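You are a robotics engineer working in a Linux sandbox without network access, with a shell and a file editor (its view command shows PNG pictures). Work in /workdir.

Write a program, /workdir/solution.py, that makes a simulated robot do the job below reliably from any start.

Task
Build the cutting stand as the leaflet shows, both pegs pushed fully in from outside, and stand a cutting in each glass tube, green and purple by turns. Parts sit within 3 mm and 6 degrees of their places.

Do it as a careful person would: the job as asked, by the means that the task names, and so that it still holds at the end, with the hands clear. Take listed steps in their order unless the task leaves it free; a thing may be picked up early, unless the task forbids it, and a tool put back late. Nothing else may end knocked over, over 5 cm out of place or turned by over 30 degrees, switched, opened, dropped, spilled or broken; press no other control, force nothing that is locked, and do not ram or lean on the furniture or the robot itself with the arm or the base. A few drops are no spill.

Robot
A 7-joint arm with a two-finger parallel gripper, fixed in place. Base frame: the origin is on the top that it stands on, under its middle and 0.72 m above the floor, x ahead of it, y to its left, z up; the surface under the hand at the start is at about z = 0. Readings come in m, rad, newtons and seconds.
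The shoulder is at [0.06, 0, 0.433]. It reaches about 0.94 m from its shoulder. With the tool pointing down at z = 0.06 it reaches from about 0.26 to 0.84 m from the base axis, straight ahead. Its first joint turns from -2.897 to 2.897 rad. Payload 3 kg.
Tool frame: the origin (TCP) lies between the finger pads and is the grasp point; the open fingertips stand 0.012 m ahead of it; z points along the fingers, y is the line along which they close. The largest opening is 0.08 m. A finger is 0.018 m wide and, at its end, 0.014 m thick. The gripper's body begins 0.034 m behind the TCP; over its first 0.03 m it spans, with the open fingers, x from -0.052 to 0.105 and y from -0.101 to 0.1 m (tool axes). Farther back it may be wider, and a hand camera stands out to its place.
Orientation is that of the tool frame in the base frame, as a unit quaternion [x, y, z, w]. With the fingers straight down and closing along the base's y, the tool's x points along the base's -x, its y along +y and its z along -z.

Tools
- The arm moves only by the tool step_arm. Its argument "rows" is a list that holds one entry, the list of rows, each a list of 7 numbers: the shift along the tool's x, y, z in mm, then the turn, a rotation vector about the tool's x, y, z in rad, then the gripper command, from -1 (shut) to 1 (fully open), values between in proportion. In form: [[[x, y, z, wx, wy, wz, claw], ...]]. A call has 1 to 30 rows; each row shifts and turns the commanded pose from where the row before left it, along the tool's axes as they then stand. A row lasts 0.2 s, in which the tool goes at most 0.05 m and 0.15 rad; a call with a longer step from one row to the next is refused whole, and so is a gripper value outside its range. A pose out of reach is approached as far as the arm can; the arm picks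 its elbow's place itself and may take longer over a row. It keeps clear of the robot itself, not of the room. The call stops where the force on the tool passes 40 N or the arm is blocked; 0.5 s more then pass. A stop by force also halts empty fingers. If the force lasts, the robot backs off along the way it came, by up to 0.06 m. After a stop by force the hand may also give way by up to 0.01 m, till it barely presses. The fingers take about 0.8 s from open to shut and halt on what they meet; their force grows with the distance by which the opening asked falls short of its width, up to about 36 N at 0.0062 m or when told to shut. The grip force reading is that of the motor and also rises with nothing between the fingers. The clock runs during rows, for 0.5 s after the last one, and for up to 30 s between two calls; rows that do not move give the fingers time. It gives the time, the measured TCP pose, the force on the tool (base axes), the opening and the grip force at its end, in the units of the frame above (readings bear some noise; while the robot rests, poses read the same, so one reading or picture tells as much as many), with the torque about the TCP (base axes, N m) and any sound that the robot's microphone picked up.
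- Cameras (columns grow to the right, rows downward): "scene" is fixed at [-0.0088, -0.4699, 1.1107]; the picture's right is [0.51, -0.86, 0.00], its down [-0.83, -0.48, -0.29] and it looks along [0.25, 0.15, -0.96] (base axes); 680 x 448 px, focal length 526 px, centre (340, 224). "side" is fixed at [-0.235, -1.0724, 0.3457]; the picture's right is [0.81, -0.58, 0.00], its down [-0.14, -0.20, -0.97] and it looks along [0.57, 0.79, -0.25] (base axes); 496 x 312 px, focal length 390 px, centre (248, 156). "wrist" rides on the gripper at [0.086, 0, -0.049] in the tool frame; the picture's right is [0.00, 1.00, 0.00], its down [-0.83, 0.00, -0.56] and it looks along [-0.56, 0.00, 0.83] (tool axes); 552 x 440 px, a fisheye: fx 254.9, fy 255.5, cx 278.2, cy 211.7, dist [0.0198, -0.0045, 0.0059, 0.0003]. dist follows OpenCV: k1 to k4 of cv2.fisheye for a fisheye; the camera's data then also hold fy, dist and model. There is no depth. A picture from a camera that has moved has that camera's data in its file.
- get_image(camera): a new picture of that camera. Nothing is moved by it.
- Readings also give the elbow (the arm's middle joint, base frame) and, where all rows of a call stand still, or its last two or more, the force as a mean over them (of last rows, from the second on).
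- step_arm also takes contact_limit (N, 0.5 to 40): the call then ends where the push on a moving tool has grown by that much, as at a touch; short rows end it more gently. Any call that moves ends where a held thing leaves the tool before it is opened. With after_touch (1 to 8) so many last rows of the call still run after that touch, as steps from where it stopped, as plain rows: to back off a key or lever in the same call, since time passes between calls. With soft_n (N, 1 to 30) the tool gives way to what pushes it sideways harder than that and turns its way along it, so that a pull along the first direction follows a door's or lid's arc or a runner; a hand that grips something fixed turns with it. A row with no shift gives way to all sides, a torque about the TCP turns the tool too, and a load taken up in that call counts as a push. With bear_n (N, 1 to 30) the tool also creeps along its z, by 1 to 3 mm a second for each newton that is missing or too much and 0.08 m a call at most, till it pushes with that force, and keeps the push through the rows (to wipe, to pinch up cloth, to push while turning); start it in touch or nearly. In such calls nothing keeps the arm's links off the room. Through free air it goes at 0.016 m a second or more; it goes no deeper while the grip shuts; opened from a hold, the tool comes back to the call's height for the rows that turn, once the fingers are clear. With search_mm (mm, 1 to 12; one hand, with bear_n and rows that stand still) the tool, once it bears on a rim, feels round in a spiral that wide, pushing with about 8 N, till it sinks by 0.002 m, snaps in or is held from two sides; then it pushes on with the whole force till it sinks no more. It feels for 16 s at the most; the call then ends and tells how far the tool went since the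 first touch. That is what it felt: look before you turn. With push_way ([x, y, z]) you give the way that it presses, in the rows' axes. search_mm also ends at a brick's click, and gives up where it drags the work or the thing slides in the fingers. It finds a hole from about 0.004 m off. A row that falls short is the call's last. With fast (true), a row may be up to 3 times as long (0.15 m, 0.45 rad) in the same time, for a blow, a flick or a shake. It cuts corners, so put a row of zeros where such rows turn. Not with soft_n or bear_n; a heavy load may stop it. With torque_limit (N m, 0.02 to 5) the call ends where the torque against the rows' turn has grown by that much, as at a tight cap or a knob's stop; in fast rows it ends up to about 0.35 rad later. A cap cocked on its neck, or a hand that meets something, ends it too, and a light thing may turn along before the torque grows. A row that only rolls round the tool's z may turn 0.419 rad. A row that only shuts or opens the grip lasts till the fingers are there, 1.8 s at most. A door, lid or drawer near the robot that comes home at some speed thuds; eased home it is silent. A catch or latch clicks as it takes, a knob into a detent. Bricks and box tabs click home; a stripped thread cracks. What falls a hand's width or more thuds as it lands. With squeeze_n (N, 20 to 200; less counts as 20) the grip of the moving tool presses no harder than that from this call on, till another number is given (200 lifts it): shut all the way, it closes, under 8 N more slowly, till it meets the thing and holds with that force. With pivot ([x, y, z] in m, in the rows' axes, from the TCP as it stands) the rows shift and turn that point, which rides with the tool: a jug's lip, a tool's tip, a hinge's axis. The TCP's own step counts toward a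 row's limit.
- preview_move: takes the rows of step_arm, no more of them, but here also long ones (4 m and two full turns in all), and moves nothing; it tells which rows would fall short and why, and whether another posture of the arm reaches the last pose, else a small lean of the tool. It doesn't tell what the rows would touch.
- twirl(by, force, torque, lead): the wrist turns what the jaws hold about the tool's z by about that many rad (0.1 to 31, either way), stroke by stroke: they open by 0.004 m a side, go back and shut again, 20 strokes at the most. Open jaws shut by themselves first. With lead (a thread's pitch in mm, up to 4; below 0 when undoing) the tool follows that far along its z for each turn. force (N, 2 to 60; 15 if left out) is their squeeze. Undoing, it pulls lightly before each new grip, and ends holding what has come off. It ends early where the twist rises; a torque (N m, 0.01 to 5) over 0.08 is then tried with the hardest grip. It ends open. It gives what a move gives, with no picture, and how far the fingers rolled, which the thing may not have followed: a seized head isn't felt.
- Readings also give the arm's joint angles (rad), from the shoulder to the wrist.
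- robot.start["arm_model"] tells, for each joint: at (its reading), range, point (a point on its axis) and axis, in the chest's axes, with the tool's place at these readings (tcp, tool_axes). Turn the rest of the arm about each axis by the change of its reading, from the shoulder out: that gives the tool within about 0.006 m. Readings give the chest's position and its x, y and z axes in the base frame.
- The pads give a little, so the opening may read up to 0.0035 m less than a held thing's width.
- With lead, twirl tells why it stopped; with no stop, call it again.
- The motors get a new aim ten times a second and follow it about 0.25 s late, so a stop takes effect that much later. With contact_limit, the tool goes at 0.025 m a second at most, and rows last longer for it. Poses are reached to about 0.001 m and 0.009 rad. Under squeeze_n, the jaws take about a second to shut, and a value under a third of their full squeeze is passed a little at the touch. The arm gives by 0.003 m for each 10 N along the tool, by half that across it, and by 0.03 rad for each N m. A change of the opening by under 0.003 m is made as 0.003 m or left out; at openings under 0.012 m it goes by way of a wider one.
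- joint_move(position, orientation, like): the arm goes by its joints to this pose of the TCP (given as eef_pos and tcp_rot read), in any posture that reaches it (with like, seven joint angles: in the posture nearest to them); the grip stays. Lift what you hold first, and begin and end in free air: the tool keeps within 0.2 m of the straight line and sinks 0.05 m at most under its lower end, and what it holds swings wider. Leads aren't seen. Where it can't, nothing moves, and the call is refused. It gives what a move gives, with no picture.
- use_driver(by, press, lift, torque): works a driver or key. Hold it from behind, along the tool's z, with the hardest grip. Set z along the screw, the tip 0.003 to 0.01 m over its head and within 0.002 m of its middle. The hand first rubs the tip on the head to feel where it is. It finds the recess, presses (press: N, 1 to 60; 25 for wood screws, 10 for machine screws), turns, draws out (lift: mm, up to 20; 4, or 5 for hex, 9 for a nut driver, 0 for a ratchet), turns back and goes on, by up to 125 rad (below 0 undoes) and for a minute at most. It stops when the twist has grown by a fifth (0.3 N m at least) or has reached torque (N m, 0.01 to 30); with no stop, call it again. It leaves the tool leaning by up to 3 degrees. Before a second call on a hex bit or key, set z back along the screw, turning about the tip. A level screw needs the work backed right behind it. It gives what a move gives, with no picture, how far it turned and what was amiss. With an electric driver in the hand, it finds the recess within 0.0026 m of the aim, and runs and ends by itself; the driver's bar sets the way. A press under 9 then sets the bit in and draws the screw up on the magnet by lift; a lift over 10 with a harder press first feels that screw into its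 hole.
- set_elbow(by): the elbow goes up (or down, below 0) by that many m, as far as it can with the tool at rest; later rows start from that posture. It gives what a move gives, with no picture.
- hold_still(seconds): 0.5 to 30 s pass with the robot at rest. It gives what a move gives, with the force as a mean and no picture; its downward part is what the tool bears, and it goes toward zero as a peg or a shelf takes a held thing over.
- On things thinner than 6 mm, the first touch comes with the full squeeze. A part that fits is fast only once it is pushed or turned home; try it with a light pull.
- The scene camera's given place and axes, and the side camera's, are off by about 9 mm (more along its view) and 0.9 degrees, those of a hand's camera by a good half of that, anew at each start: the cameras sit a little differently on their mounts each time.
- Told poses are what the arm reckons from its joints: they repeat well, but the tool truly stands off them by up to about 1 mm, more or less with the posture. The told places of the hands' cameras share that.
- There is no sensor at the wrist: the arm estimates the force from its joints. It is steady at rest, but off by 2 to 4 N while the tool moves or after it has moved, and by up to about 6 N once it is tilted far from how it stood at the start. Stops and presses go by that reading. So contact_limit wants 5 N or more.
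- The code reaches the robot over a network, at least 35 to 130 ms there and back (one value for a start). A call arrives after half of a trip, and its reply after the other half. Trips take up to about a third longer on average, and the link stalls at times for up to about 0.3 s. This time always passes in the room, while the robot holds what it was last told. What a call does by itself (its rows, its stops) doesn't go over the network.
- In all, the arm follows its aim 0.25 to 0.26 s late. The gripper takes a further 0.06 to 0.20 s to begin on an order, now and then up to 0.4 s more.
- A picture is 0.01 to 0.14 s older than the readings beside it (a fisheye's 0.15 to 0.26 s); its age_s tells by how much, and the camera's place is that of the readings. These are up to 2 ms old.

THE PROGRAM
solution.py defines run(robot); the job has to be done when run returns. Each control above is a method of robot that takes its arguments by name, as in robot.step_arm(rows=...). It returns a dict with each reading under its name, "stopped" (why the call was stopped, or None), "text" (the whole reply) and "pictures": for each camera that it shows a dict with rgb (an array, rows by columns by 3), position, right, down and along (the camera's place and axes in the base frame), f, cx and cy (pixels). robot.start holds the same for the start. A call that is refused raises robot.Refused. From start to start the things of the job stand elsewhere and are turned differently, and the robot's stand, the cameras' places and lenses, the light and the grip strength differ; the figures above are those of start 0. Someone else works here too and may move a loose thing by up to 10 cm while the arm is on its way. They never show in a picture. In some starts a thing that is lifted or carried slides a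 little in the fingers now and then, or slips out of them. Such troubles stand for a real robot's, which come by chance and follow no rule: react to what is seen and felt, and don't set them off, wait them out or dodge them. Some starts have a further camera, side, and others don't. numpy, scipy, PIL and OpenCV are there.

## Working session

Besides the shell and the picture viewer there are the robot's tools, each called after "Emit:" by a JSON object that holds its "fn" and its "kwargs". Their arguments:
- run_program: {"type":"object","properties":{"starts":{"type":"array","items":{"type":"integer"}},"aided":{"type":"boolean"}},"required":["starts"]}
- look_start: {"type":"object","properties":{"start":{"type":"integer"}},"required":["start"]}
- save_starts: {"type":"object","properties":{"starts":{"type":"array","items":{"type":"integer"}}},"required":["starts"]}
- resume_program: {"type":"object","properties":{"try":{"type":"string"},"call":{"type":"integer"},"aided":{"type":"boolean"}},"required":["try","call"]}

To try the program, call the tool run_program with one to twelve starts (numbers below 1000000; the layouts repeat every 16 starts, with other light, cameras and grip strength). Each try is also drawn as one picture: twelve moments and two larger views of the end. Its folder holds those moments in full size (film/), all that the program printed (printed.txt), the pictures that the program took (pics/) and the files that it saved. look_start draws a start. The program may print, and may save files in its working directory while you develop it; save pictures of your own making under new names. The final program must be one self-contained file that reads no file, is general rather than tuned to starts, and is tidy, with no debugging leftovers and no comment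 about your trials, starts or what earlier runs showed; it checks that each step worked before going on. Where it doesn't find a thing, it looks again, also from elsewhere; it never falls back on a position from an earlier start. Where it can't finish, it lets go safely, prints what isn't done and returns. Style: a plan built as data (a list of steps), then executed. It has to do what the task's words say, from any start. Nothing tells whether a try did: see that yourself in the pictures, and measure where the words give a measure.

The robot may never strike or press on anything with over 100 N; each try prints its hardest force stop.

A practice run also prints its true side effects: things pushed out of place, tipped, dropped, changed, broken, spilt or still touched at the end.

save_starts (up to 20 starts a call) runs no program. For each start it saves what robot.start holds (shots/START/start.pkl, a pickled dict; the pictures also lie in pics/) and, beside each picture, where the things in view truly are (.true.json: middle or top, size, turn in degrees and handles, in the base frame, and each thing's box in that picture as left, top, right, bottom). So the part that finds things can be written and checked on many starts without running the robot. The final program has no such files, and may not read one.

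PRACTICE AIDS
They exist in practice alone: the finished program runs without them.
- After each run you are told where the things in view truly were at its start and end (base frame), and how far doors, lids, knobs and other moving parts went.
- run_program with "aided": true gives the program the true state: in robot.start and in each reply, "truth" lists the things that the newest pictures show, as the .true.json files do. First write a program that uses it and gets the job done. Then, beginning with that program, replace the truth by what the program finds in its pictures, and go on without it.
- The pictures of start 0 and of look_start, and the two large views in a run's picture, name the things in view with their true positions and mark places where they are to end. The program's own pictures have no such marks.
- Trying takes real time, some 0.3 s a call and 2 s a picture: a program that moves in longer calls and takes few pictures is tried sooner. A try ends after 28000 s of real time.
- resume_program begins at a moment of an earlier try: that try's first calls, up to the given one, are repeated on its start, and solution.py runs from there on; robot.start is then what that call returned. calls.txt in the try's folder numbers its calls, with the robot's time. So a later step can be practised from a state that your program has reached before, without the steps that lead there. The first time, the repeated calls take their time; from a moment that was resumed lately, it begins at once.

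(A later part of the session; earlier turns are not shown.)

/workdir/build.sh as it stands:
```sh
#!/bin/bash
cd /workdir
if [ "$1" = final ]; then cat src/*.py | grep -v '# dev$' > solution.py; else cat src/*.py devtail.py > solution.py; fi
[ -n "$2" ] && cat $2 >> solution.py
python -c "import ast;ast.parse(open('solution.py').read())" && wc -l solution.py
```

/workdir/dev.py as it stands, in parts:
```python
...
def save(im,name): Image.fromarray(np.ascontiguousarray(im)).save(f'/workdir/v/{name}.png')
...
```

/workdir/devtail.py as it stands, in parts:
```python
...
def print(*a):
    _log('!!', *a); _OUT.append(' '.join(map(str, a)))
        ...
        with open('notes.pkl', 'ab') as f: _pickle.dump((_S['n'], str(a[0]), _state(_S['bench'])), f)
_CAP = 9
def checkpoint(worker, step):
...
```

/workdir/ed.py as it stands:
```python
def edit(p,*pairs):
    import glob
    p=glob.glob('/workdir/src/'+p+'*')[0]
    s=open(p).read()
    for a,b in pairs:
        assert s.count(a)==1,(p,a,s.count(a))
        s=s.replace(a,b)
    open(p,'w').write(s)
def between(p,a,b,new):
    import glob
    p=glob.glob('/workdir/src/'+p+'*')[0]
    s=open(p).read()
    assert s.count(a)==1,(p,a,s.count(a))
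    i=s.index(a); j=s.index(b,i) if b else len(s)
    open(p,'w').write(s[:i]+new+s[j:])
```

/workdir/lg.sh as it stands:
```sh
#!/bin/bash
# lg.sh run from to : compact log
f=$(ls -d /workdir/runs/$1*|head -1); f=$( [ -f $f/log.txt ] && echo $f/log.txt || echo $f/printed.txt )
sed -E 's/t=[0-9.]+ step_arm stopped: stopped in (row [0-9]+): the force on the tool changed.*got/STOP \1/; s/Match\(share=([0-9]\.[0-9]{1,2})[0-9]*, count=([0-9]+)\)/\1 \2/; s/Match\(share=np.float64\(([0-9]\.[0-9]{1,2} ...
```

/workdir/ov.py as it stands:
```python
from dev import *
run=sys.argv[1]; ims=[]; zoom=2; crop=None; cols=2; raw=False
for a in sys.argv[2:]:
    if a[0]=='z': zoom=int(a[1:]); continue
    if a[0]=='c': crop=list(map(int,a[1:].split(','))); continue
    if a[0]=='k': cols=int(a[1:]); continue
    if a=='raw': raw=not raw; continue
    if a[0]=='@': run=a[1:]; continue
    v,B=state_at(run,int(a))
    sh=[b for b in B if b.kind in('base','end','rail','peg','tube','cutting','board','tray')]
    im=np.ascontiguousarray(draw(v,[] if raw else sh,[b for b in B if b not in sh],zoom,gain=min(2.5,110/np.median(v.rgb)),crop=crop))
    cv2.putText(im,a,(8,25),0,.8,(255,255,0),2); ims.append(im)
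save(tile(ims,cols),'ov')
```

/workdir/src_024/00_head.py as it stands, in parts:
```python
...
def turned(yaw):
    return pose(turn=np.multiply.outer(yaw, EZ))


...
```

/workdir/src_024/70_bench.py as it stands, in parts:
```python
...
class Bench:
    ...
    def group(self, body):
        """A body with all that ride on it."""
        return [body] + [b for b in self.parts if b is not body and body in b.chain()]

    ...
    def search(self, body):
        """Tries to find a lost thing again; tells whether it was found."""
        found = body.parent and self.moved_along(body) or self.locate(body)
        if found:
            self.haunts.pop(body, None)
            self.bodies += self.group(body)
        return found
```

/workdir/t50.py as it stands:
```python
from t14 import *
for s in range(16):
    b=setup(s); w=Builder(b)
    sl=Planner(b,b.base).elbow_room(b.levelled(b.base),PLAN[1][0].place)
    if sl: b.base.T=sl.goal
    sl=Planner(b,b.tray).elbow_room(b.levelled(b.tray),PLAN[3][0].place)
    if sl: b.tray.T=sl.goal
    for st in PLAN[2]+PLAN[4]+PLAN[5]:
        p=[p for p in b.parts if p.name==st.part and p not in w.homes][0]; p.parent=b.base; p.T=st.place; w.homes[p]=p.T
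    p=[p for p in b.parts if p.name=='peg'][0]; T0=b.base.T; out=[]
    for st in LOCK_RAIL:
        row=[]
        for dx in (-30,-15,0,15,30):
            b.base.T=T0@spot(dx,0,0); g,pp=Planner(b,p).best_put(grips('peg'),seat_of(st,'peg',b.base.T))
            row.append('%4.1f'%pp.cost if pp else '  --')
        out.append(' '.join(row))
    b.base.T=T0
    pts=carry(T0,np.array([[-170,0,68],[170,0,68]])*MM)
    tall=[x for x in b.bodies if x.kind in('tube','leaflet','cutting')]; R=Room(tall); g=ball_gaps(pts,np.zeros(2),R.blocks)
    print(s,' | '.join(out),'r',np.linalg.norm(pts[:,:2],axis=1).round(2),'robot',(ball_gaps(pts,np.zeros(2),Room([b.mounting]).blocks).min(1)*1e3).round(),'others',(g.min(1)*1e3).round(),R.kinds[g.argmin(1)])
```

```bash
cd /workdir && python - <<'E'
from ed import edit
edit('55',('''# How near to the robot the stand and the tray may be left, and how far they may be slid (m) and turned (degrees).
LEEWAY = {"base": (0.105, (0.02, 0.042, 0.065, 0.09), 36), "tray": (0.078, (0.02, 0.042), 24)}''',
'''# How near to the robot and to tall things the stand and the tray may be left, and how far they may be slid and turned.
LEEWAY = {"base": (0.105, 0.05, (0.02, 0.042, 0.065, 0.09), 36), "tray": (0.078, 0.0, (0.02, 0.042), 24)}'''),
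('''"""A short slide that takes these points of the part (mm) away from the robot; None if they have room enough."""
        bench, T, (enough, reaches, turn)''','''"""A short slide that gives these points of the part (mm) more room; None if they have enough."""
        bench, T, (from_robot, from_others, reaches, turn)'''),
('if robot[0].min() > enough:','if robot[0].min() > from_robot and others[0].min() >= from_others:'),
('((enough + 0.045 - robot).clip(0) / 0.03) ** 2 + ((0.07 - others)','((from_robot + 0.045 - robot).clip(0) / 0.03) ** 2 + ((0.08 - others)'))
edit('80',('"""Slides the base or the tray a little away from the robot if it stands too near for the hand to work there."""',
'"""Slides the base or the tray a little if it stands too near to something for the hand to work there."""'))
E
./py t50.py
```

```text
0  1.1  1.1  1.1  1.1  1.2 |  0.6  0.6  0.6  0.6  1.7 r [0.29 0.45] robot [146. 252.] others [171. 105.] ['leaflet' 'cutting']
1  1.1  1.2  1.0  0.8  0.8 |  0.5  0.5  0.6  0.6  0.6 r [0.41 0.73] robot [266. 571.] others [218.  75.] ['leaflet' 'tube']
2  1.2  1.2  1.3  1.3  1.2 |  0.5  0.5  0.5  0.5  0.6 r [0.31 0.5 ] robot [145. 327.] others [193. 100.] ['leaflet' 'tube']
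3  1.2  1.0  1.0  1.0  0.9 |  0.6  0.6  0.6  0.6  4.0 r [0.36 0.61] robot [186. 344.] others [344.  48.] ['leaflet' 'tube']
4  0.8  0.8  0.8  0.8  0.8 |  0.5  0.5  0.5  0.5  0.5 r [0.4  0.59] robot [215. 330.] others [301.  73.] ['leaflet' 'tube']
5  0.9  0.9  0.9  0.8  0.8 |  0.5  0.6  0.6  0.6  1.1 r [0.39 0.66] robot [203. 471.] others [230.  48.] ['leaflet' 'tube']
6  1.2  1.1  1.1  1.1  1.1 |  0.5  0.5  0.6  0.6  0.6 r [0.34 0.62] robot [143. 359.] others [205.  69.] ['leaflet' 'tube']
7  1.0  1.1  1.2  1.2  1.2 |  0.6  0.6  0.6  0.5  0.5 r [0.31 0.49] robot [147. 292.] others [ 85. 278.] ['tube' 'leaflet']
8  0.6  0.7  0.7  0.7  0.7 |  0.6  0.6  0.6  0.6  0.6 r [0.34 0.4 ] robot [185. 204.] others [152.  79.] ['leaflet' 'cutting']
9  0.7  0.7  0.7  0.7  0.7 |  0.5  0.5  0.5  0.5  0.5 r [0.44 0.61] robot [239. 346.] others [307.  54.] ['leaflet' 'cutting']
10  0.7  0.7  0.7  0.7  0.7 |  0.5  0.5  0.6  0.6  0.6 r [0.42 0.66] robot [236. 466.] others [268.  72.] ['leaflet' 'tube']
11  0.8  0.8  0.8  0.8  0.8 |  0.6  0.9  1.6  1.5  1.5 r [0.4  0.59] robot [203. 334.] others [264.  73.] ['leaflet' 'cutting']
12  1.2  1.2  1.2  1.2  1.2 |  0.5  0.5  0.5  0.5  0.5 r [0.35 0.66] robot [140. 402.] others [240.  74.] ['leaflet' 'tube']
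13  1.0  1.0  0.9  0.8  0.8 |  0.5  0.6  0.6  0.6  0.6 r [0.39 0.62] robot [193. 361.] others [281.  58.] ['leaflet' 'tube']
14  1.3  1.3  1.3  1.2  1.2 |  0.5  0.5  0.5  0.6  0.6 r [0.36 0.68] robot [121. 418.] others [184.  69.] ['leaflet' 'tube']
15  1.1  1.2  1.2  1.2  1.2 |  0.6  0.5  0.5  0.5  0.5 r [0.32 0.48] robot [146. 316.] others [175.  85.] ['leaflet' 'tube']
```

```bash
cd /workdir && python - <<'E'
from ed import edit
edit('55',('''        cost += np.linalg.norm((goals - T)''','''        cost += (((np.linalg.norm(places, axis=-1) - 0.67).clip(0) / 0.04) ** 2).sum(1)
        cost += np.linalg.norm((goals - T)'''))
E
./py t50.py | grep '^1 \|^12 \|^11 '; (./py t14.py 1 8 11 > /tmp/a.txt 2>&1 & ./py t14.py 12 15 > /tmp/b.txt 2>&1; wait); cat /tmp/a.txt /tmp/b.txt | cut -c1-150; sed -i 's/^_CAP = 9/_CAP = 14/' devtail.py; ./build.sh; rm -rf src_028; cp -r src src_028
```

```text
1  0.9  0.9  0.9  0.9  0.8 |  0.5  0.5  0.6  0.6  0.6 r [0.4  0.63] robot [244. 461.] others [250.  79.] ['leaflet' 'tube']
11  0.8  0.8  0.8  0.8  0.8 |  0.6  0.9  1.6  1.5  1.5 r [0.4  0.59] robot [203. 334.] others [264.  73.] ['leaflet' 'cutting']
12  1.2  1.2  1.2  1.2  1.2 |  0.5  0.5  0.5  0.5  0.5 r [0.35 0.66] robot [140. 402.] others [240.  74.] ['leaflet' 'tube']
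start 1
   room round the base [-60.96  22.57  -0.  ] [ 20.   0.   8. 180.   0.  90.] 1.0 0.1
   room round the tray [-41.98   1.31  24.  ] [ 60.  -90.2  25.  180.    0.    0. ] 1.7 0.2
   green cutting in tube 5  10.4 grip [  7.  -2. 106.] 5 tilt 6 90 cam 1.0 lift 2 put 3.9 [ 20.5  -90.91] 0.3 s
start 8
   room round the base [-20.41  87.65   6.  ] [ 20.   0.   8. 180.   0.  90.] 1.7 0.0
   room round the tray [37.64 18.64 24.  ] [  0.   -90.2   27.05 180.   -15.     0.  ] 2.0 0.2
   peg fully in its end PARK(4.7)  2.0 grip [-17.   0.   9.] 14 tilt 15 15 cam 0.3 lift 2 put 0.6 [ 84.3 180. ] 0.8 s
   green cutting in tube 3 PARK(3.5)  3.3 grip [  5.  -2. 112.] 5 tilt 25 60 cam -0.9 lift 2 put 2.1 [ 19.19 157.94] 2.1 s
   green cutting in tube 5 PARK(2.6)  3.2 grip [ -4.  -3. 112.] 5 tilt 25 60 cam -0.9 lift 2 put 2.9 [ 19.19 -26.04] 2.3 s
start 11
   room round the base [-18.     8.72  18.  ] [ 20.   0.   8. 180.   0. -90.] 1.0 0.0
start 12
   room round the base [ -5.55 -19.21  -6.  ] [ 20.   0.   8. 180.   0. -90.] 1.0 0.0
   purple cutting in tube 4  13.1 grip [ 7. -6. 84.] 5 tilt 8 105 cam 1.0 lift 2 put 5.8 [ 64.42 -81.07] 0.2 s
   green cutting in tube 5 PARK(12.6)  4.6 grip [ -7.   4. 114.] 5 tilt 26 60 cam -0.9 lift 2 put 3.1 [17.45 27.03] 1.3 s
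start 15
   room round the base [-29.44  29.95 -36.  ] [ 20.   0.   8. 180.   0. -90.] 1.0 0.1
   room round the tray [36.12 21.43 24.  ] [ 45.   -90.2   27.05 180.   -15.   180.  ] 1.3 0.2
   peg fully in its end PARK(6.5)  1.5 grip [-17.   0.   9.] 14 tilt 15 15 cam 0.3 lift 2 put 0.6 [ 84.3 180. ] 1.0 s
2804 solution.py
```

Emit:
{"fn": "run_program", "kwargs": {"starts": [0,2,3,6,10,11,13,15]}}

```text
start 0: the program ran to its end; ended at 1144 s after 703 calls; force stops 0; side effects: none; picture: runs/028_start0/film.png
truly, at the start (base frame, m): cutting stand base middle [0.212, -0.216, 0.011], turned -61.0 degrees; stand end middle [0.382, 0.046, 0.067], turned -90.0 degrees; cross peg middle [0.185, 0.048, 0.015], turned 119.0 degrees; stand end middle [0.302, 0.046, 0.067], turned -90.0 degrees; cross peg middle [0.23, 0.048, 0.015], turned 119.0 degrees; lower rail middle [0.298, 0.136, 0.02], turned 0.0 degrees; top rail middle [0.298, 0.223, 0.02], turned 0.0 degrees; glass tube middle [0.215, -0.44, 0.066], turned -90.0 degrees; mint cutting middle [0.332, -0.44, 0.086], turned -90.0 degrees; glass tube middle [0.215, -0.49, 0.066], turned -90.0 degrees; inch plant cutting middle [0.436, -0.568, 0.013], turned -71.0 degrees; glass tube middle [0.215, -0.54, 0.066], turned -90.0 degrees; mint cutting middle [0.332, -0.49, 0.086], turned -90.0 degrees; glass tube middle [0.215, -0.59, 0.066], turned -90.0 degrees; inch plant cutting middle [0.24, -0.696, 0.008], turned 79.0 degrees; glass tube middle [0.215, -0.64, 0.066], turned -90.0 degrees
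truly, at the end (base frame, m): cutting stand base middle [0.287, -0.191, 0.011], turned -90.0 degrees; stand end middle [0.288, -0.308, 0.063], turned -90.0 degrees; cross peg middle [0.288, -0.311, 0.106], turned 62.0 degrees; stand end middle [0.286, -0.072, 0.063], turned -90.0 degrees; cross peg middle [0.286, -0.069, 0.106], turned 91.0 degrees; lower rail middle [0.287, -0.19, 0.051], turned -90.0 degrees; top rail middle [0.287, -0.19, 0.093], turned -90.0 degrees; glass tube middle [0.287, -0.229, 0.075], turned 46.0 degrees; mint cutting middle [0.287, -0.113, 0.102], turned 86.0 degrees; glass tube middle [0.288, -0.109, 0.075], turned 149.0 degrees; inch plant cutting middle [0.285, -0.152, 0.102], turned 55.0 degrees; glass tube middle [0.287, -0.19, 0.075], turned -29.0 degrees; mint cutting middle [0.284, -0.191, 0.102], turned 44.0 degrees; glass tube middle [0.287, -0.27, 0.075], turned -59.0 degrees; inch plant cutting middle [0.284, -0.23, 0.102], turned -116.0 degrees; glass tube middle [0.286, -0.149, 0.075], turned 150.0 degrees
1 messages; last: The stand is built, with a cutting in each tube. real 1500

start 2: the program ran to its end; ended at 1980 s after 1224 calls; force stops 0; side effects: none; picture: runs/028_start2/film.png
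truly, at the start (base frame, m): cutting stand base middle [0.241, -0.281, 0.011], turned -89.0 degrees; stand end middle [0.365, -0.058, 0.067], turned -88.0 degrees; cross peg middle [0.168, -0.065, 0.015], turned 122.0 degrees; stand end middle [0.285, -0.061, 0.067], turned -88.0 degrees; cross peg middle [0.213, -0.063, 0.015], turned 122.0 degrees; lower rail middle [0.277, 0.028, 0.02], turned 2.0 degrees; top rail middle [0.273, 0.115, 0.02], turned 2.0 degrees; glass tube middle [0.22, -0.56, 0.066], turned -93.0 degrees; mint cutting middle [0.308, -0.546, 0.013], turned 121.0 degrees; glass tube middle [0.217, -0.61, 0.066], turned -93.0 degrees; inch plant cutting middle [0.28, -0.743, 0.012], turned -5.0 degrees; glass tube middle [0.214, -0.66, 0.066], turned -93.0 degrees; mint cutting middle [0.334, -0.617, 0.086], turned -93.0 degrees; glass tube middle [0.211, -0.71, 0.066], turned -93.0 degrees; inch plant cutting middle [0.383, -0.792, 0.013], turned 152.0 degrees; glass tube middle [0.208, -0.76, 0.066], turned -93.0 degrees
truly, at the end (base frame, m): cutting stand base middle [0.26, -0.28, 0.011], turned -101.0 degrees; stand end middle [0.237, -0.397, 0.063], turned 79.0 degrees; cross peg middle [0.237, -0.399, 0.106], turned -95.0 degrees; stand end middle [0.281, -0.165, 0.063], turned -101.0 degrees; cross peg middle [0.282, -0.162, 0.106], turned 82.0 degrees; lower rail middle [0.259, -0.28, 0.051], turned -101.0 degrees; top rail middle [0.259, -0.281, 0.093], turned -101.0 degrees; glass tube middle [0.252, -0.319, 0.075], turned -71.0 degrees; mint cutting middle [0.274, -0.206, 0.102], turned -111.0 degrees; glass tube middle [0.267, -0.241, 0.075], turned 167.0 degrees; inch plant cutting middle [0.249, -0.32, 0.102], turned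 -126.0 degrees; glass tube middle [0.244, -0.359, 0.075], turned 92.0 degrees; mint cutting middle [0.247, -0.36, 0.102], turned 72.0 degrees; glass tube middle [0.259, -0.28, 0.075], turned 153.0 degrees; inch plant cutting middle [0.265, -0.239, 0.102], turned -133.0 degrees; glass tube middle [0.274, -0.202, 0.075], turned -71.0 degrees
3 messages; last: peg fully in its end: the peg wasn't caught | The stand is built, with a cutting in each tube. real 2511

start 3: the program ran to its end; ended at 329 s after 209 calls; force stops 0; side effects: none; picture: runs/028_start3/film.png
truly, at the start (base frame, m): cutting stand base middle [0.35, 0.313, 0.011], turned 85.0 degrees; stand end middle [0.223, 0.087, 0.067], turned 91.0 degrees; cross peg middle [0.42, 0.088, 0.015], turned -60.0 degrees; stand end middle [0.303, 0.088, 0.067], turned 91.0 degrees; cross peg middle [0.375, 0.088, 0.015], turned -60.0 degrees; lower rail middle [0.309, -0.002, 0.02], turned -179.0 degrees; top rail middle [0.31, -0.089, 0.02], turned -179.0 degrees; glass tube middle [0.335, 0.54, 0.066], turned 90.0 degrees; mint cutting middle [0.212, 0.497, 0.011], turned 85.0 degrees; glass tube middle [0.335, 0.59, 0.066], turned 90.0 degrees; inch plant cutting middle [0.218, 0.692, 0.086], turned 94.0 degrees; glass tube middle [0.335, 0.64, 0.066], turned 90.0 degrees; mint cutting middle [0.194, 0.625, 0.05], turned -165.0 degrees; glass tube middle [0.335, 0.69, 0.066], turned 90.0 degrees; inch plant cutting middle [0.14, 0.829, 0.008], turned -63.0 degrees; glass tube middle [0.335, 0.74, 0.066], turned 90.0 degrees
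truly, at the end (base frame, m): cutting stand base middle [0.349, 0.313, 0.011], turned 85.0 degrees; stand end middle [0.339, 0.196, 0.063], turned 85.0 degrees; cross peg middle [0.42, 0.088, 0.015], turned -56.0 degrees; stand end middle [0.36, 0.431, 0.063], turned -95.0 degrees; cross peg middle [0.375, 0.088, 0.015], turned -56.0 degrees; lower rail middle [0.35, 0.313, 0.051], turned -95.0 degrees; top rail middle [0.35, 0.312, 0.117], turned -95.0 degrees; glass tube middle [0.335, 0.54, 0.066], turned 90.0 degrees; mint cutting middle [0.212, 0.497, 0.011], turned 85.0 degrees; glass tube middle [0.335, 0.59, 0.066], turned 90.0 degrees; inch plant cutting middle [0.218, 0.692, 0.086], turned 94.0 degrees; glass tube middle [0.335, 0.64, 0.066], turned 90.0 degrees; mint cutting middle [0.194, 0.625, 0.05], turned -165.0 degrees; glass tube middle [0.335, 0.69, 0.066], turned 90.0 degrees; inch plant cutting middle [0.14, 0.829, 0.008], turned -63.0 degrees; glass tube middle [0.335, 0.74, 0.066], turned 90.0 degrees
10 messages; last: top rail on the ends: need at least one array to concatenate | Not done: top rail on the ends; peg fully in its end; peg fully in its end; tube 1 in the  real 542

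start 6: the program ran to its end; ended at 2096 s after 1172 calls; force stops 0; side effects: none; picture: runs/028_start6/film.png
truly, at the start (base frame, m): cutting stand base middle [0.314, 0.353, 0.011], turned 82.0 degrees; stand end middle [0.196, 0.102, 0.067], turned 94.0 degrees; cross peg middle [0.392, 0.113, 0.015], turned -57.0 degrees; stand end middle [0.275, 0.107, 0.067], turned 94.0 degrees; cross peg middle [0.347, 0.11, 0.015], turned -57.0 degrees; lower rail middle [0.286, 0.017, 0.02], turned -176.0 degrees; top rail middle [0.291, -0.07, 0.02], turned -176.0 degrees; glass tube middle [0.338, 0.603, 0.066], turned 91.0 degrees; mint cutting middle [0.192, 0.564, 0.013], turned 66.0 degrees; glass tube middle [0.337, 0.653, 0.066], turned 91.0 degrees; inch plant cutting middle [0.269, 0.783, 0.012], turned -165.0 degrees; glass tube middle [0.336, 0.703, 0.066], turned 91.0 degrees; mint cutting middle [0.071, 0.669, 0.013], turned -105.0 degrees; glass tube middle [0.335, 0.753, 0.066], turned 91.0 degrees; inch plant cutting middle [0.131, 0.83, 0.008], turned -52.0 degrees; glass tube middle [0.334, 0.803, 0.066], turned 91.0 degrees
truly, at the end (base frame, m): cutting stand base middle [0.312, 0.327, 0.011], turned 81.0 degrees; stand end middle [0.294, 0.21, 0.063], turned 81.0 degrees; cross peg middle [0.294, 0.207, 0.106], turned -96.0 degrees; stand end middle [0.329, 0.443, 0.063], turned 81.0 degrees; cross peg middle [0.33, 0.446, 0.106], turned -101.0 degrees; lower rail middle [0.312, 0.326, 0.051], turned -99.0 degrees; top rail middle [0.312, 0.326, 0.093], turned -98.0 degrees; glass tube middle [0.318, 0.366, 0.075], turned -38.0 degrees; mint cutting middle [0.301, 0.249, 0.102], turned 159.0 degrees; glass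 tube middle [0.323, 0.405, 0.075], turned -158.0 degrees; inch plant cutting middle [0.315, 0.365, 0.102], turned -146.0 degrees; glass tube middle [0.311, 0.326, 0.075], turned -165.0 degrees; mint cutting middle [0.311, 0.323, 0.102], turned 89.0 degrees; glass tube middle [0.306, 0.288, 0.075], turned 125.0 degrees; inch plant cutting middle [0.303, 0.291, 0.102], turned 81.0 degrees; glass tube middle [0.299, 0.247, 0.075], turned 126.0 degrees
6 messages; last: purple cutting in tube 4: the purple cutting is nowhere to be seen | Not done: purple cutting in tube 4 real 2407

start 10: the program ran to its end; ended at 2506 s after 1548 calls; force stops 0; side effects: none; picture: runs/028_start10/film.png
truly, at the start (base frame, m): cutting stand base middle [0.4, -0.342, 0.011], turned 3.0 degrees; stand end middle [0.195, -0.185, 0.067], turned 0.0 degrees; cross peg middle [0.194, -0.382, 0.015], turned -150.0 degrees; stand end middle [0.195, -0.265, 0.067], turned 0.0 degrees; cross peg middle [0.194, -0.337, 0.015], turned -150.0 degrees; lower rail middle [0.105, -0.27, 0.02], turned 90.0 degrees; top rail middle [0.018, -0.27, 0.02], turned 90.0 degrees; glass tube middle [0.654, -0.341, 0.066], turned 2.0 degrees; mint cutting middle [0.609, -0.167, 0.013], turned -121.0 degrees; glass tube middle [0.704, -0.339, 0.066], turned 2.0 degrees; inch plant cutting middle [0.79, -0.117, 0.01], turned -73.0 degrees; glass tube middle [0.754, -0.337, 0.066], turned 2.0 degrees; mint cutting middle [0.699, -0.222, 0.086], turned 2.0 degrees; glass tube middle [0.804, -0.335, 0.066], turned 2.0 degrees; inch plant cutting middle [0.886, -0.23, 0.013], turned -45.0 degrees; glass tube middle [0.853, -0.333, 0.066], turned 2.0 degrees
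truly, at the end (base frame, m): cutting stand base middle [0.395, -0.342, 0.011], turned 4.0 degrees; stand end middle [0.276, -0.35, 0.063], turned 4.0 degrees; cross peg middle [0.274, -0.35, 0.106], turned -177.0 degrees; stand end middle [0.512, -0.335, 0.063], turned -176.0 degrees; cross peg middle [0.515, -0.334, 0.106], turned -132.0 degrees; lower rail middle [0.394, -0.342, 0.051], turned -176.0 degrees; top rail middle [0.394, -0.342, 0.093], turned -176.0 degrees; glass tube middle [0.474, -0.338, 0.075], turned -70.0 degrees; mint cutting middle [0.315, -0.35, 0.102], turned 125.0 degrees; glass tube middle [0.394, -0.342, 0.075], turned 124.0 degrees; inch plant cutting middle [0.428, -0.336, 0.102], turned 60.0 degrees; glass tube middle [0.433, -0.34, 0.075], turned -155.0 degrees; mint cutting middle [0.474, -0.333, 0.102], turned 30.0 degrees; glass tube middle [0.354, -0.344, 0.075], turned 65.0 degrees; inch plant cutting middle [0.908, -0.25, 0.01], turned -46.0 degrees; glass tube middle [0.313, -0.347, 0.075], turned 34.0 degrees
6 messages; last: purple cutting in tube 4: the purple cutting can't be brought to its place | Not done: purple cutting in tube 4 real 2819

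start 11: the program ran to its end; ended at 1263 s after 726 calls; force stops 0; side effects: none; picture: runs/028_start11/film.png
truly, at the start (base frame, m): cutting stand base middle [0.319, 0.381, 0.011], turned 86.0 degrees; stand end middle [0.198, 0.142, 0.067], turned 85.0 degrees; cross peg middle [0.394, 0.122, 0.015], turned -66.0 degrees; stand end middle [0.278, 0.134, 0.067], turned 85.0 degrees; cross peg middle [0.35, 0.126, 0.015], turned -66.0 degrees; lower rail middle [0.274, 0.044, 0.02], turned 175.0 degrees; top rail middle [0.266, -0.043, 0.02], turned 175.0 degrees; glass tube middle [0.336, 0.591, 0.066], turned 92.0 degrees; mint cutting middle [0.219, 0.587, 0.086], turned 92.0 degrees; glass tube middle [0.334, 0.641, 0.066], turned 92.0 degrees; inch plant cutting middle [0.214, 0.736, 0.086], turned 92.0 degrees; glass tube middle [0.332, 0.691, 0.066], turned 92.0 degrees; mint cutting middle [0.217, 0.637, 0.086], turned 92.0 degrees; glass tube middle [0.331, 0.741, 0.066], turned 92.0 degrees; inch plant cutting middle [0.291, 0.772, 0.012], turned 177.0 degrees; glass tube middle [0.329, 0.791, 0.066], turned 92.0 degrees
truly, at the end (base frame, m): cutting stand base middle [0.309, 0.367, 0.011], turned 103.0 degrees; stand end middle [0.336, 0.252, 0.063], turned 103.0 degrees; cross peg middle [0.337, 0.249, 0.106], turned -76.0 degrees; stand end middle [0.282, 0.481, 0.063], turned 103.0 degrees; cross peg middle [0.281, 0.483, 0.106], turned 13.0 degrees; lower rail middle [0.309, 0.366, 0.051], turned -77.0 degrees; top rail middle [0.309, 0.366, 0.093], turned -77.0 degrees; glass tube middle [0.291, 0.444, 0.075], turned 31.0 degrees; mint cutting middle [0.33, 0.288, 0.102], turned 111.0 degrees; glass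 tube middle [0.3, 0.404, 0.075], turned -56.0 degrees; inch plant cutting middle [0.303, 0.405, 0.102], turned 135.0 degrees; glass tube middle [0.309, 0.365, 0.075], turned 118.0 degrees; mint cutting middle [0.303, 0.365, 0.102], turned 89.0 degrees; glass tube middle [0.318, 0.327, 0.075], turned 164.0 degrees; inch plant cutting middle [0.321, 0.329, 0.102], turned 48.0 degrees; glass tube middle [0.327, 0.288, 0.075], turned -62.0 degrees
1 messages; last: The stand is built, with a cutting in each tube. real 1634

start 13: the program ran to its end; ended at 1304 s after 718 calls; force stops 0; side effects: none; picture: runs/028_start13/film.png
truly, at the start (base frame, m): cutting stand base middle [0.341, 0.35, 0.011], turned 90.0 degrees; stand end middle [0.194, 0.112, 0.067], turned 93.0 degrees; cross peg middle [0.391, 0.121, 0.015], turned -58.0 degrees; stand end middle [0.274, 0.116, 0.067], turned 93.0 degrees; cross peg middle [0.346, 0.118, 0.015], turned -58.0 degrees; lower rail middle [0.283, 0.026, 0.02], turned -177.0 degrees; top rail middle [0.287, -0.061, 0.02], turned -177.0 degrees; glass tube middle [0.335, 0.59, 0.066], turned 90.0 degrees; mint cutting middle [0.242, 0.573, 0.013], turned -23.0 degrees; glass tube middle [0.335, 0.64, 0.066], turned 90.0 degrees; inch plant cutting middle [0.127, 0.76, 0.012], turned -166.0 degrees; glass tube middle [0.335, 0.69, 0.066], turned 90.0 degrees; mint cutting middle [0.131, 0.606, 0.014], turned -19.0 degrees; glass tube middle [0.335, 0.74, 0.066], turned 90.0 degrees; inch plant cutting middle [0.23, 0.819, 0.013], turned 39.0 degrees; glass tube middle [0.335, 0.79, 0.066], turned 90.0 degrees
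truly, at the end (base frame, m): cutting stand base middle [0.341, 0.35, 0.011], turned 90.0 degrees; stand end middle [0.34, 0.232, 0.063], turned 90.0 degrees; cross peg middle [0.34, 0.23, 0.106], turned -90.0 degrees; stand end middle [0.342, 0.468, 0.063], turned 90.0 degrees; cross peg middle [0.342, 0.47, 0.106], turned -88.0 degrees; lower rail middle [0.341, 0.35, 0.051], turned -90.0 degrees; top rail middle [0.341, 0.35, 0.093], turned -90.0 degrees; glass tube middle [0.341, 0.39, 0.075], turned -24.0 degrees; mint cutting middle [0.344, 0.434, 0.102], turned -77.0 degrees; glass tube middle [0.341, 0.35, 0.075], turned 150.0 degrees; inch plant cutting middle [0.337, 0.389, 0.102], turned -165.0 degrees; glass tube middle [0.341, 0.43, 0.075], turned 16.0 degrees; mint cutting middle [0.34, 0.266, 0.102], turned -94.0 degrees; glass tube middle [0.342, 0.31, 0.075], turned 16.0 degrees; inch plant cutting middle [0.339, 0.307, 0.102], turned 158.0 degrees; glass tube middle [0.34, 0.27, 0.075], turned -91.0 degrees
1 messages; last: The stand is built, with a cutting in each tube. real 1634

start 15: the program ran to its end; ended at 2013 s after 1225 calls; force stops 0; side effects: none; picture: runs/028_start15/film.png
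truly, at the start (base frame, m): cutting stand base middle [0.213, -0.324, 0.011], turned -74.0 degrees; stand end middle [0.353, -0.068, 0.067], turned -91.0 degrees; cross peg middle [0.156, -0.064, 0.015], turned 119.0 degrees; stand end middle [0.273, -0.067, 0.067], turned -91.0 degrees; cross peg middle [0.201, -0.065, 0.015], turned 119.0 degrees; lower rail middle [0.269, 0.023, 0.02], turned -1.0 degrees; top rail middle [0.269, 0.11, 0.02], turned -1.0 degrees; glass tube middle [0.215, -0.54, 0.066], turned -90.0 degrees; mint cutting middle [0.37, -0.472, 0.013], turned 176.0 degrees; glass tube middle [0.215, -0.59, 0.066], turned -90.0 degrees; inch plant cutting middle [0.332, -0.689, 0.086], turned -90.0 degrees; glass tube middle [0.215, -0.64, 0.066], turned -90.0 degrees; mint cutting middle [0.462, -0.597, 0.014], turned 11.0 degrees; glass tube middle [0.215, -0.69, 0.066], turned -90.0 degrees; inch plant cutting middle [0.394, -0.772, 0.012], turned -85.0 degrees; glass tube middle [0.215, -0.74, 0.066], turned -90.0 degrees
truly, at the end (base frame, m): cutting stand base middle [0.233, -0.288, 0.011], turned -110.0 degrees; stand end middle [0.193, -0.398, 0.063], turned 70.0 degrees; cross peg middle [0.192, -0.401, 0.106], turned -139.0 degrees; stand end middle [0.274, -0.177, 0.063], turned -110.0 degrees; cross peg middle [0.275, -0.173, 0.106], turned 68.0 degrees; lower rail middle [0.234, -0.287, 0.051], turned -110.0 degrees; top rail middle [0.234, -0.287, 0.093], turned -110.0 degrees; glass tube middle [0.261, -0.212, 0.075], turned -66.0 degrees; mint cutting middle [0.257, -0.213, 0.102], turned -132.0 degrees; glass tube middle [0.207, -0.363, 0.075], turned -175.0 degrees; inch plant cutting middle [0.216, -0.325, 0.102],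 turned -113.0 degrees; glass tube middle [0.221, -0.324, 0.075], turned -111.0 degrees; mint cutting middle [0.211, -0.362, 0.102], turned -127.0 degrees; glass tube middle [0.248, -0.249, 0.075], turned 144.0 degrees; inch plant cutting middle [0.376, -0.845, 0.009], turned 129.0 degrees; glass tube middle [0.233, -0.287, 0.075], turned -110.0 degrees
6 messages; last: purple cutting in tube 4: the purple cutting can't be brought to its place | Not done: purple cutting in tube 4 real 2329
```

```bash
cd /workdir; for s in 2 6 10 15; do echo "== $s"; ./lg.sh 028_start$s | grep '!!' | cut -c1-150; done; echo == 3; ./lg.sh 028_start3 150 | grep -v 'land\|candidate' | cut -c1-170 | head -70
```

```text
== 2
!! end in the base: the end doesn't show on the stand
!! peg fully in its end: the peg wasn't caught
!! The stand is built, with a cutting in each tube.
== 6
!! purple cutting in tube 4: the purple cutting isn't in its tube
!! purple cutting in tube 4: the purple cutting wasn't caught
!! purple cutting in tube 4: the purple cutting is nowhere to be seen
!! purple cutting in tube 4: the purple cutting is nowhere to be seen
!! purple cutting in tube 4: the purple cutting is nowhere to be seen
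!! Not done: purple cutting in tube 4
== 10
!! purple cutting in tube 4: the purple cutting isn't where it was
!! purple cutting in tube 4: the purple cutting can't be brought to its place
!! purple cutting in tube 4: the purple cutting can't be brought to its place
!! purple cutting in tube 4: the purple cutting can't be brought to its place
!! purple cutting in tube 4: the purple cutting can't be brought to its place
!! Not done: purple cutting in tube 4
== 15
!! purple cutting in tube 4: the purple cutting wasn't caught
!! purple cutting in tube 4: the purple cutting wasn't caught
!! purple cutting in tube 4: the purple cutting isn't where it was
!! purple cutting in tube 4: the purple cutting can't be brought to its place
!! purple cutting in tube 4: the purple cutting can't be brought to its place
!! Not done: purple cutting in tube 4
== 3
[150] held 0.6 118 [0.05 0.15 0.73 -0.05 -0.28 0.05]
[150] stand 0.84 62 False [349.18 313.42 22.15 0.02 -0.09 84.73] lean 0.0
[150] before [-0.33 0.19 0.44 -0.34 0.21 0.72]
[152] held 0.66 111 [-0.13 0.14 0.75 -0.06 -0.28 0.05]
[152] stand 0.8 58 False [349.23 313.26 22.08 0.02 -0.04 84.72] lean 0.0
[152] inside [-0.49 0.46 3.51 -0.33 0.4 -5.03]
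[152] gate 35.0 tip 0 [0. 0. 0.]
[157] held 0.8 112 [-0.52 0.12 0.53 -0.1 -0.26 0.04]
[157] stand 0.81 56 False [349.22 313.17 22.37 0.07 -0.03 84.68] lean 0.0
[157] before [0.74 0.34 -0.38 0.71 0.2 0.42]
[159] held 0.79 112 [-0.55 0.11 0.57 -0.13 -0.23 0.03]
[159] stand 0.81 59 False [349.5 313.11 22.37 -0. -0.02 84.75] lean -0.0
[159] before [-0.2 -0.02 -0.33 -0.21 0.09 -0.05]
[161] held 0.65 105 [-0.13 0.17 -0.02 0. -0.34 0.06]
[161] stand 0.79 53 False [349.44 313.14 22.44 0.01 0.04 84.72] lean -0.0
[161] inside [-0.47 0.08 -2.65 -0.22 -0. -13.45]
 [162] STOP row 2 touch F=[1.3, 1.1, -1.8]
[164] held 0.69 94 [0.44 0.2 0.73 -0.04 -3.41 0.03]
[164] stand 0.81 55 False [349.57 313.21 22.24 -0.05 -0.01 84.77] lean -0.0
[164] home [-0.78 0.36 34.69 0.1 0.17 14.32]
 [165] STOP row 1 touch F=[0.8, 0.0, -2.0]
[167] held 0.69 91 [0.39 0.17 0.87 -0.08 -4.09 0.04]
[167] stand 0.8 54 False [349.37 313.27 22.2 0.02 -0.07 84.66] lean -0.0
[167] home [-0.92 0.39 34.43 -0.02 -0.05 13.84]
 [168] STOP row 1 touch F=[-0.2, 0.7, -0.1]
[170] held 0.71 91 [0.39 0.18 0.94 -0.09 -4.29 0.03]
[170] stand 0.81 50 False [349.32 313.1 22.24 0.06 -0.03 84.74] lean -0.0
[170] home [-0.92 0.11 33.5 -0.07 -0.13 13.46]
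[173] stand 0.26 305 False [349.32 313.1 22.24 0.06 -0.03 84.74] lean 0.0
[179] search base True [349.49 313.69 22. 0. 0. 84.78]
[182] stand 0.24 305 False [349.49 313.69 22. 0. 0. 84.78] lean 0.0
[182] sight top rail 0.42 176 [-0.36 -0.26 22.03 -0.02 0.22 0.2]
[186] stand 0.57 502 False [349.07 313.4 22.29 0.13 0.03 84.92] lean 0.0
[186] sight top rail 0.35 203 [-0.13 0.26 12.61 -0.11 0.05 -0.11]
[190] stand 0.68 541 False [349.29 313.65 21.33 -0.19 -0.22 85.12] lean 0.0
[190] sight top rail 0.38 202 [-0.01 -0.52 -0.18 0.49 0.03 -0.04]
[193] stand 0.34 280 False [349.29 313.65 21.33 -0.19 -0.22 85.12] lean -0.0
[199] search base False [349.29 313.65 21.33 -0.19 -0.22 85.12]
[205] search base False [349.29 313.65 21.33 -0.19 -0.22 85.12]
!! top rail on the ends: the base has moved
[205] === step top rail on the ends t 325.6 cpu 53
!! Traceback (most recent call last):
 File "solution.py", line 2730, in work_through
 step.action(builder, step)
 ~~~~~~~~~~~^^^^^^^^^^^^^^^
 File "solution.py", line 2592, in install
 self.inspect(self.occupant(step), step)
 ~~~~~~~~~~~~^^^^^^^^^^^^^^^^^^^^^^^^^^^
 File "solution.py", line 2647, in inspect
 off = measured()
 File "solution.py", line 2644, in measured
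 self.sight(part, axis)
 ~~~~~~~~~~^^^^^^^^^^^^
 File "solution.py", line 2625, in sight
 self.find_stand()
 ~~~~~~~~~~~~~~~^^
 File "solution.py", line 2225, in find_stand
 if not self.measure():
 ~~~~~~~~~~~~^^
 File "solution.py", line 2212, in measure
 match, jumped = track(base, bench.levelled(base), PLACED, jumps, [view], bench.bodies, riders)
 ~~~~~^^^^^^^^^^^^^^^^^^^^^^^^^^^^^^^^^^^^^^^^^^^^^^^^^^^^^^^^^^^^^^^^^^^^^^^^^
 File "solution.py", line 692, in track
 jump = jumps[np.argmax(sweep(body, jumps, views, bodies) * np.linspace(1, 0.85, len(jumps)))]
 ~~~~~^^^^^^^^^^^^^^^^^^^^^^^^^^^^
 File "solution.py", line 532, in sweep
 pieces = thinned(np.concatenate([view.edges(b, bodies) for b in bodies if body in b.chain()]), 120)
 ~~~~~~~~~~~~~~^^^^^^^^^^^^^^^^^^^^^^^^^^^^^^^^^^^^^^^^^^^^^^^^^^^^^^^^^^^^^^
ValueError: need at least one array to concatenate
```

```bash
cd /workdir && cat > t51.py <<'E'
import glob,re,collections,numpy as np
H=collections.defaultdict(list)
for f in sorted(glob.glob('runs/02[48]_start*/log.txt')):
    step=None; L=open(f).read().split('\n'); stop=False
    for i,l in enumerate(L):
        m=re.search(r'=== step (.*?) t ',l)
        if m: step=m.group(1).split(' in ')[0].split(' on ')[0]
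        m=re.search(r'gate ([\d.]+) tip (\d)',l)
        if m: gate=round(float(m.group(1))); tip=int(m.group(2)); stop=False
        if 'STOP' in l: stop=True
        m=re.search(r'inside \[(.*)\]',l)
        if m and 'cutting' not in step:
            v=np.array(m.group(1).split(),float).reshape(-1,3)[tip]
            d=v[2] if 'peg' not in step else abs(v[0])*(1 if True else 1)
            H[step,gate].append((round(d,1),stop))
for k,v in H.items():
    if 'peg' in k[0]: continue
    print(k,' '.join('%.1f%s'%(a,'*' if b else '') for a,b in sorted(v)))
E
python t51.py
```

```text
('end', 18) -17.8 -5.6 -5.6 -5.6 -5.6 -5.6 -5.5 -5.5 -5.4 -5.3 -5.3 -5.2 -5.2 -5.2 -5.2 -5.1 -5.1 -5.1 -5.1 -5.0 -5.0 -5.0 -4.9 -4.9 -4.8 -4.7 -4.6 -4.5 -4.5 -4.5 -4.4 -4.4 -2.8* -2.2* -2.2* -1.7* -1.6* -1.5* -1.4* -1.3* -1.0* -0.9* -0.8* -0.7* -0.6* -0.5* -0.5* -0.4* -0.4* -0.4* -0.4* -0.4* -0.4* -0.3* -0.3* -0.3* -0.3* -0.3* -0.2* -0.2* -0.2* -0.2* -0.2* -0.2* -0.2* -0.2* -0.1* -0.1* -0.1* -0.1* 0.0* 0.0* -0.0* -0.0* 0.0* 0.1* 0.1* 0.2* 0.2* 0.2* 0.2* 0.2* 0.3* 0.3* 0.3* 0.3* 0.3* 0.4* 0.4* 0.4* 0.4* 0.4* 0.4* 0.4* 0.4* 0.4* 0.5* 0.5* 0.5* 0.7* 20.9* 21.0* 21.2* 22.5*
('lower rail', 77) -6.3 -6.3 -6.2 -5.8 -5.8 -5.8 -5.7 -5.6 -5.5 -5.3 -5.3 -5.1 -5.0 -4.9 -4.9 -4.9 -4.8 -4.8 -4.7 -4.6 -4.6 -4.6 -4.6 -4.6 -4.5 -4.5 -4.4 -4.3 -4.3 -3.8 -3.2 -2.0 -1.8 -1.6 -1.4 -1.1 -1.0 -0.9 -0.9 -0.9* -0.8 -0.8 -0.8 -0.8 -0.6 -0.5 -0.5 -0.5 -0.2 -0.1* -0.0 0.1 0.1 0.2 0.2 0.3* 0.3* 0.3* 0.4 0.4 0.5* 0.6* 0.7* 0.8* 1.1* 1.1* 1.6* 1.7*
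('lower rail', 42) -6.5 -6.1 -5.9 -5.8 -5.8 -5.6 -5.6 -5.6 -5.5 -5.4 -5.3 -5.3 -5.3 -5.2 -5.2 -5.1 -5.1 -5.0 -5.0 -4.9 -4.8 -4.8 -4.7 -4.7 -4.6 -4.6 -4.5 -4.4 -4.4 -4.2 -4.0 -3.9
('top rail', 35) -6.0 -5.8 -5.7 -5.7 -5.6 -5.6 -5.5 -5.4 -5.4 -5.4 -5.4 -5.2 -5.2 -5.2 -5.2 -5.2 -5.2 -5.1 -5.0 -5.0 -4.9 -4.9 -4.9 -4.7 -4.5 -4.4 -4.3 -4.3 -4.2 -4.2 -2.6 -2.5 -2.3 -2.0 -2.0 -1.5 -1.3 -1.3 -0.8 -0.7* -0.4 -0.2* 0.4* 1.1*
```

```bash
cd /workdir && ./lg.sh 028_start2 0 330 | grep -v 'land\|candidate\|before\|inside\|gate\|held' | grep -v 'stand 0\.[7-9]' | cut -c1-150 | head -60
```

```text
[0] === step survey of the table t 0 cpu 0
[27] === step room round the base t 52.5 cpu 27
[32] drag base 0.95 192 [240.69 -280.14 21.62 -0.41 0.01 -88.57] [260.24 -280.55 22. 0. 0. -100.53]
[34] width 0.0129 squeeze 25.9 off [0.28 0.24 -0.2 -0. 0.23 0.17]
[43] search base True [259.75 -280.7 22. 0. 0. -100.3]
[43] === step end in the base t 88.6 cpu 28
[43] take end True (np.float64(0.6), array([0., 0., 86., 180., 15., -90.]))
[46] recognise end 0.78 88 [0.32 1.03 -0.24 0.15 0.02 -0.52]
[49] width 0.0121 squeeze 26.4 off [0.01 -0.04 -0.45 0. 0.11 -0.09]
 [83] STOP row 2 touch F=[0.6, 1.9, 0.4]
 [104] STOP row 2 touch F=[1.4, 2.3, 0.3]
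 [115] STOP row 2 touch F=[-0.6, 1.3, 1.3]
 [120] STOP row 2 touch F=[1.0, 1.5, 0.0]
 [134] STOP row 2 touch F=[-0.1, 1.4, 0.8]
 [148] STOP row 2 touch F=[1.7, 2.5, -0.8]
 [169] STOP row 2 touch F=[-0.1, 1.6, -0.2]
 [175] STOP row 2 touch F=[1.1, 1.8, 1.1]
 [185] STOP row 2 touch F=[0.9, 2.1, 1.6]
 [193] STOP row 2 touch F=[0.6, 2.3, 1.0]
 [204] STOP row 2 touch F=[0.2, 1.1, -0.8]
 [210] STOP row 2 touch F=[0.2, -0.2, 0.6]
 [213] STOP row 1 touch F=[-0.5, 1.1, -0.8]
[215] home [0.74 -0.6 14.66]
 [216] STOP row 1 touch F=[-0.3, 0.2, -0.9]
[218] home [0.81 -0.2 14.72]
 [219] STOP row 2 touch F=[0.6, 0.5, -1.9]
[221] home [0.89 -0.92 14.77]
[224] sight end 0.41 92 [-0.11 -0.06 -0.02 0.07 -0.1 0.05]
[227] sight end 0.36 67 [-0.34 -0.1 0.01 0.05 -0.71 0.63]
[230] stand 0.67 236 False [259.53 -280.33 21.59 -0.18 -0.18 -100.12] lean 0.0
[230] sight end 0.22 79 [-0.08 -0.03 0.02 0.01 0.05 0.28]
[233] sight end 0.29 59 [-0.12 0.03 0.01 0.03 -0.42 0.18]
!! end in the base: the end doesn't show on the stand
[233] === step end in the base t 307.6 cpu 40
[239] search end True [289.7 -390.37 25.86 -164.29 79.54 172.54]
[239] take end True (np.float64(0.4), array([0., 0., 86., 180., 30., -90.]))
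[242] recognise end 0.85 63 [-0.06 1.35 -0.2 -0.21 0.18 0.08]
[245] width 0.0121 squeeze 26.4 off [0.03 0.66 -0.36 -0.08 0.12 0.32]
 [258] STOP row 4 touch F=[-1.2, 1.0, -0.5]
[260] home [0.01 -0.72 0.01]
[263] sight end 0.85 92 [0.09 0.32 0.06 -0.2 -0.05 -0.76]
[263] === step end in the base t 352.7 cpu 45
[263] take end False (np.float64(3.0), array([-10., 0., 88., -0., 90., 0.]))
[266] recognise end 0.85 66 [0.92 0.26 0.36 -0.93 0.72 0.14]
[269] width 0.0277 squeeze 26.1 off [0.32 0.04 -0.28 0.32 0.09 0.13]
[285] search end True [-12.99 -516.89 5.62 96.56 89.49 6.45]
[285] take end False (np.float64(3.3), array([-10., 0., 88., -0., 90., 0.]))
[288] recognise end 0.86 66 [0.29 0.19 0.36 -0.14 0.05 0.09]
[291] width 0.0277 squeeze 25.8 off [0.18 -0.26 -0.04 0.03 -0.02 0.04]
[306] search end True [-22.03 -508.8 4.48 50. 88.34 -130.75]
[306] take end False (np.float64(3.3), array([-10., 0., 88., -0., 90., 0.]))
[309] recognise end 0.88 67 [-0.27 -0.69 0.19 -0.32 0.48 -0.2]
[312] width 0.0277 squeeze 26.0 off [0.09 -0.24 0.45 -0.08 0.14 -0.09]
[327] search end True [-12.14 -516.81 4.61 44.06 89.04 -46.42]
[327] take end False (np.float64(3.3), array([-10., 0., 88., -0., 90., 0.]))
[330] recognise end 0.82 69 [-0.3 -0.05 0.33 -0.25 0.45 -0.13]
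```

```bash
cd /workdir && ./lg.sh 028_start2 49 135 | grep -v 'land' | cut -c1-110 | head -64;  ./lg.sh 028_start2 330 480 | grep 'take\|search\|===\|sight\|!!' | cut -c1-140
```

```text
[49] width 0.0121 squeeze 26.4 off [0.01 -0.04 -0.45 0. 0.11 -0.09]
[54] held 0.94 93 [-0.06 0.1 0.2 0.34 -0.13 0.35]
[54] stand 0.91 179 False [260.04 -280.04 21.55 -0.31 0.05 -100.18] lean -0.0
[55] gate 18.0 tip 0 [0. 0. 0.]
[64] held 0.93 92 [-0.1 0.07 0.26 0.34 -0.09 0.38]
[64] stand 0.94 168 False [259.93 -280.02 21.72 -0.44 0.05 -100.18] lean 0.0
[64] before [-0.48 0.27 -0.55]
[73] held 0.9 92 [-0.13 0.01 0.31 0.31 -0.06 0.42]
[73] stand 0.94 172 False [260.07 -280.13 21.97 -0.19 -0.01 -100.23] lean -0.0
[73] before [-0.05 -0.73 -0.35]
[82] held 0.94 93 [0.02 0.14 0.16 0.38 -0.15 0.32]
[82] stand 0.94 168 False [259.91 -280.3 21.78 -0.42 0.08 -100.2] lean 0.0
[82] before [-0.33 0.12 0.92]
 [83] STOP row 2 touch F=[0.6, 1.9, 0.4]
[85] held 0.93 89 [-0.01 0.07 0.13 0.28 -0.11 0.4]
[85] stand 0.94 166 False [259.8 -280.09 21.77 -0.31 0.01 -100.2] lean 0.0
[85] inside [-0.45 -0.2 -0.36]
[85] gate 18.0 tip 0 [0. 0. 0.]
[94] held 0.88 93 [-0.25 -0.02 0.3 0.29 -0.03 0.42]
[94] stand 0.95 170 False [259.89 -279.92 21.74 -0.41 0.07 -100.19] lean -0.0
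[94] before [1.17 0.55 0.38]
[99] held 0.92 93 [-0.19 -0.01 0.26 0.3 -0.05 0.43]
[99] stand 0.96 168 False [260.06 -280.37 21.94 -0.45 0.05 -100.17] lean -0.0
[99] before [-0.29 -0.49 -0.44]
[103] held 0.92 92 [-0.29 -0.05 0.34 0.28 0. 0.45]
[103] stand 0.94 171 False [259.94 -280.34 21.75 -0.41 0.05 -100.2] lean 0.0
[103] before [0.52 -0.17 -0.1]
 [104] STOP row 2 touch F=[1.4, 2.3, 0.3]
[106] held 0.86 95 [-0.56 -0.06 0.16 0.19 0.06 0.52]
[106] stand 0.94 170 False [259.75 -280.08 21.85 -0.35 0.02 -100.21] lean -0.0
[106] inside [0.11 0.16 -0.32]
[106] gate 18.0 tip 0 [-0.27 0.24 0.]
[108] held 0.92 93 [-0.46 0.08 0.05 0.31 0.01 0.36]
[108] stand 0.94 172 False [259.84 -280.11 21.7 -0.43 0.06 -100.21] lean 0.0
[108] before [0.42 -0.72 0.3]
[114] held 0.89 93 [-0.6 -0.06 0.21 0.26 0.08 0.44]
[114] stand 0.96 168 False [259.93 -280.28 21.79 -0.47 0.07 -100.21] lean 0.0
[114] before [-0.26 -0.15 -0.18]
 [115] STOP row 2 touch F=[-0.6, 1.3, 1.3]
[117] held 0.87 87 [-0.35 -0.13 0.21 0.14 -0. 0.54]
[117] stand 0.94 167 False [259.81 -280.16 22. -0.27 -0.01 -100.24] lean -0.0
[117] inside [-0.69 0.44 -0.83]
[117] gate 18.0 tip 0 [0.04 -0.51 0.]
[119] held 0.84 93 [-0.51 -0.1 0.12 0.21 0.03 0.5]
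[119] stand 0.94 172 False [259.9 -280.18 21.84 -0.43 0.07 -100.21] lean -0.0
[119] before [0.12 -0.21 0.62]
 [120] STOP row 2 touch F=[1.0, 1.5, 0.0]
[122] held 0.86 89 [-0.13 -0.15 0.42 0.06 -0.09 0.62]
[122] stand 0.94 164 False [259.94 -280.28 21.76 -0.33 0.04 -100.23] lean -0.0
[122] inside [-0.58 -0.93 -1.05]
[122] gate 18.0 tip 0 [0.38 0.49 0.]
[129] held 0.83 93 [-0.21 -0.08 0.44 0.26 -0.06 0.44]
[129] stand 0.95 171 False [259.78 -280.33 21.72 -0.36 0.03 -100.17] lean -0.0
[129] before [0.68 -0.23 0.07]
[133] held 0.86 92 [-0.22 -0.1 0.39 0.25 -0.05 0.46]
[133] stand 0.95 171 False [259.83 -280.25 21.78 -0.36 0.02 -100.18] lean 0.0
[133] before [0.49 0.08 -0.16]
 [134] STOP row 2 touch F=[-0.1, 1.4, 0.8]
[348] search end True [-22. -508.78 4.91 10.92 88.67 -169.2]
[348] take end True (np.float64(3.6), array([-10., 0., 88., 180., 60., 180.]))
```

```bash
cd /workdir && python ov.py 028_start2 c170,90,390,300 z3 k2 82 85 raw 82 85 2>&1 | tail -3; python -c "
from PIL import Image
im=Image.open('/workdir/v/ov.png'); print(im.size); im.resize((im.width*3//4,im.height*3//4)).save('/workdir/v/ov.png')"
```

```text
(1320, 1260)
```

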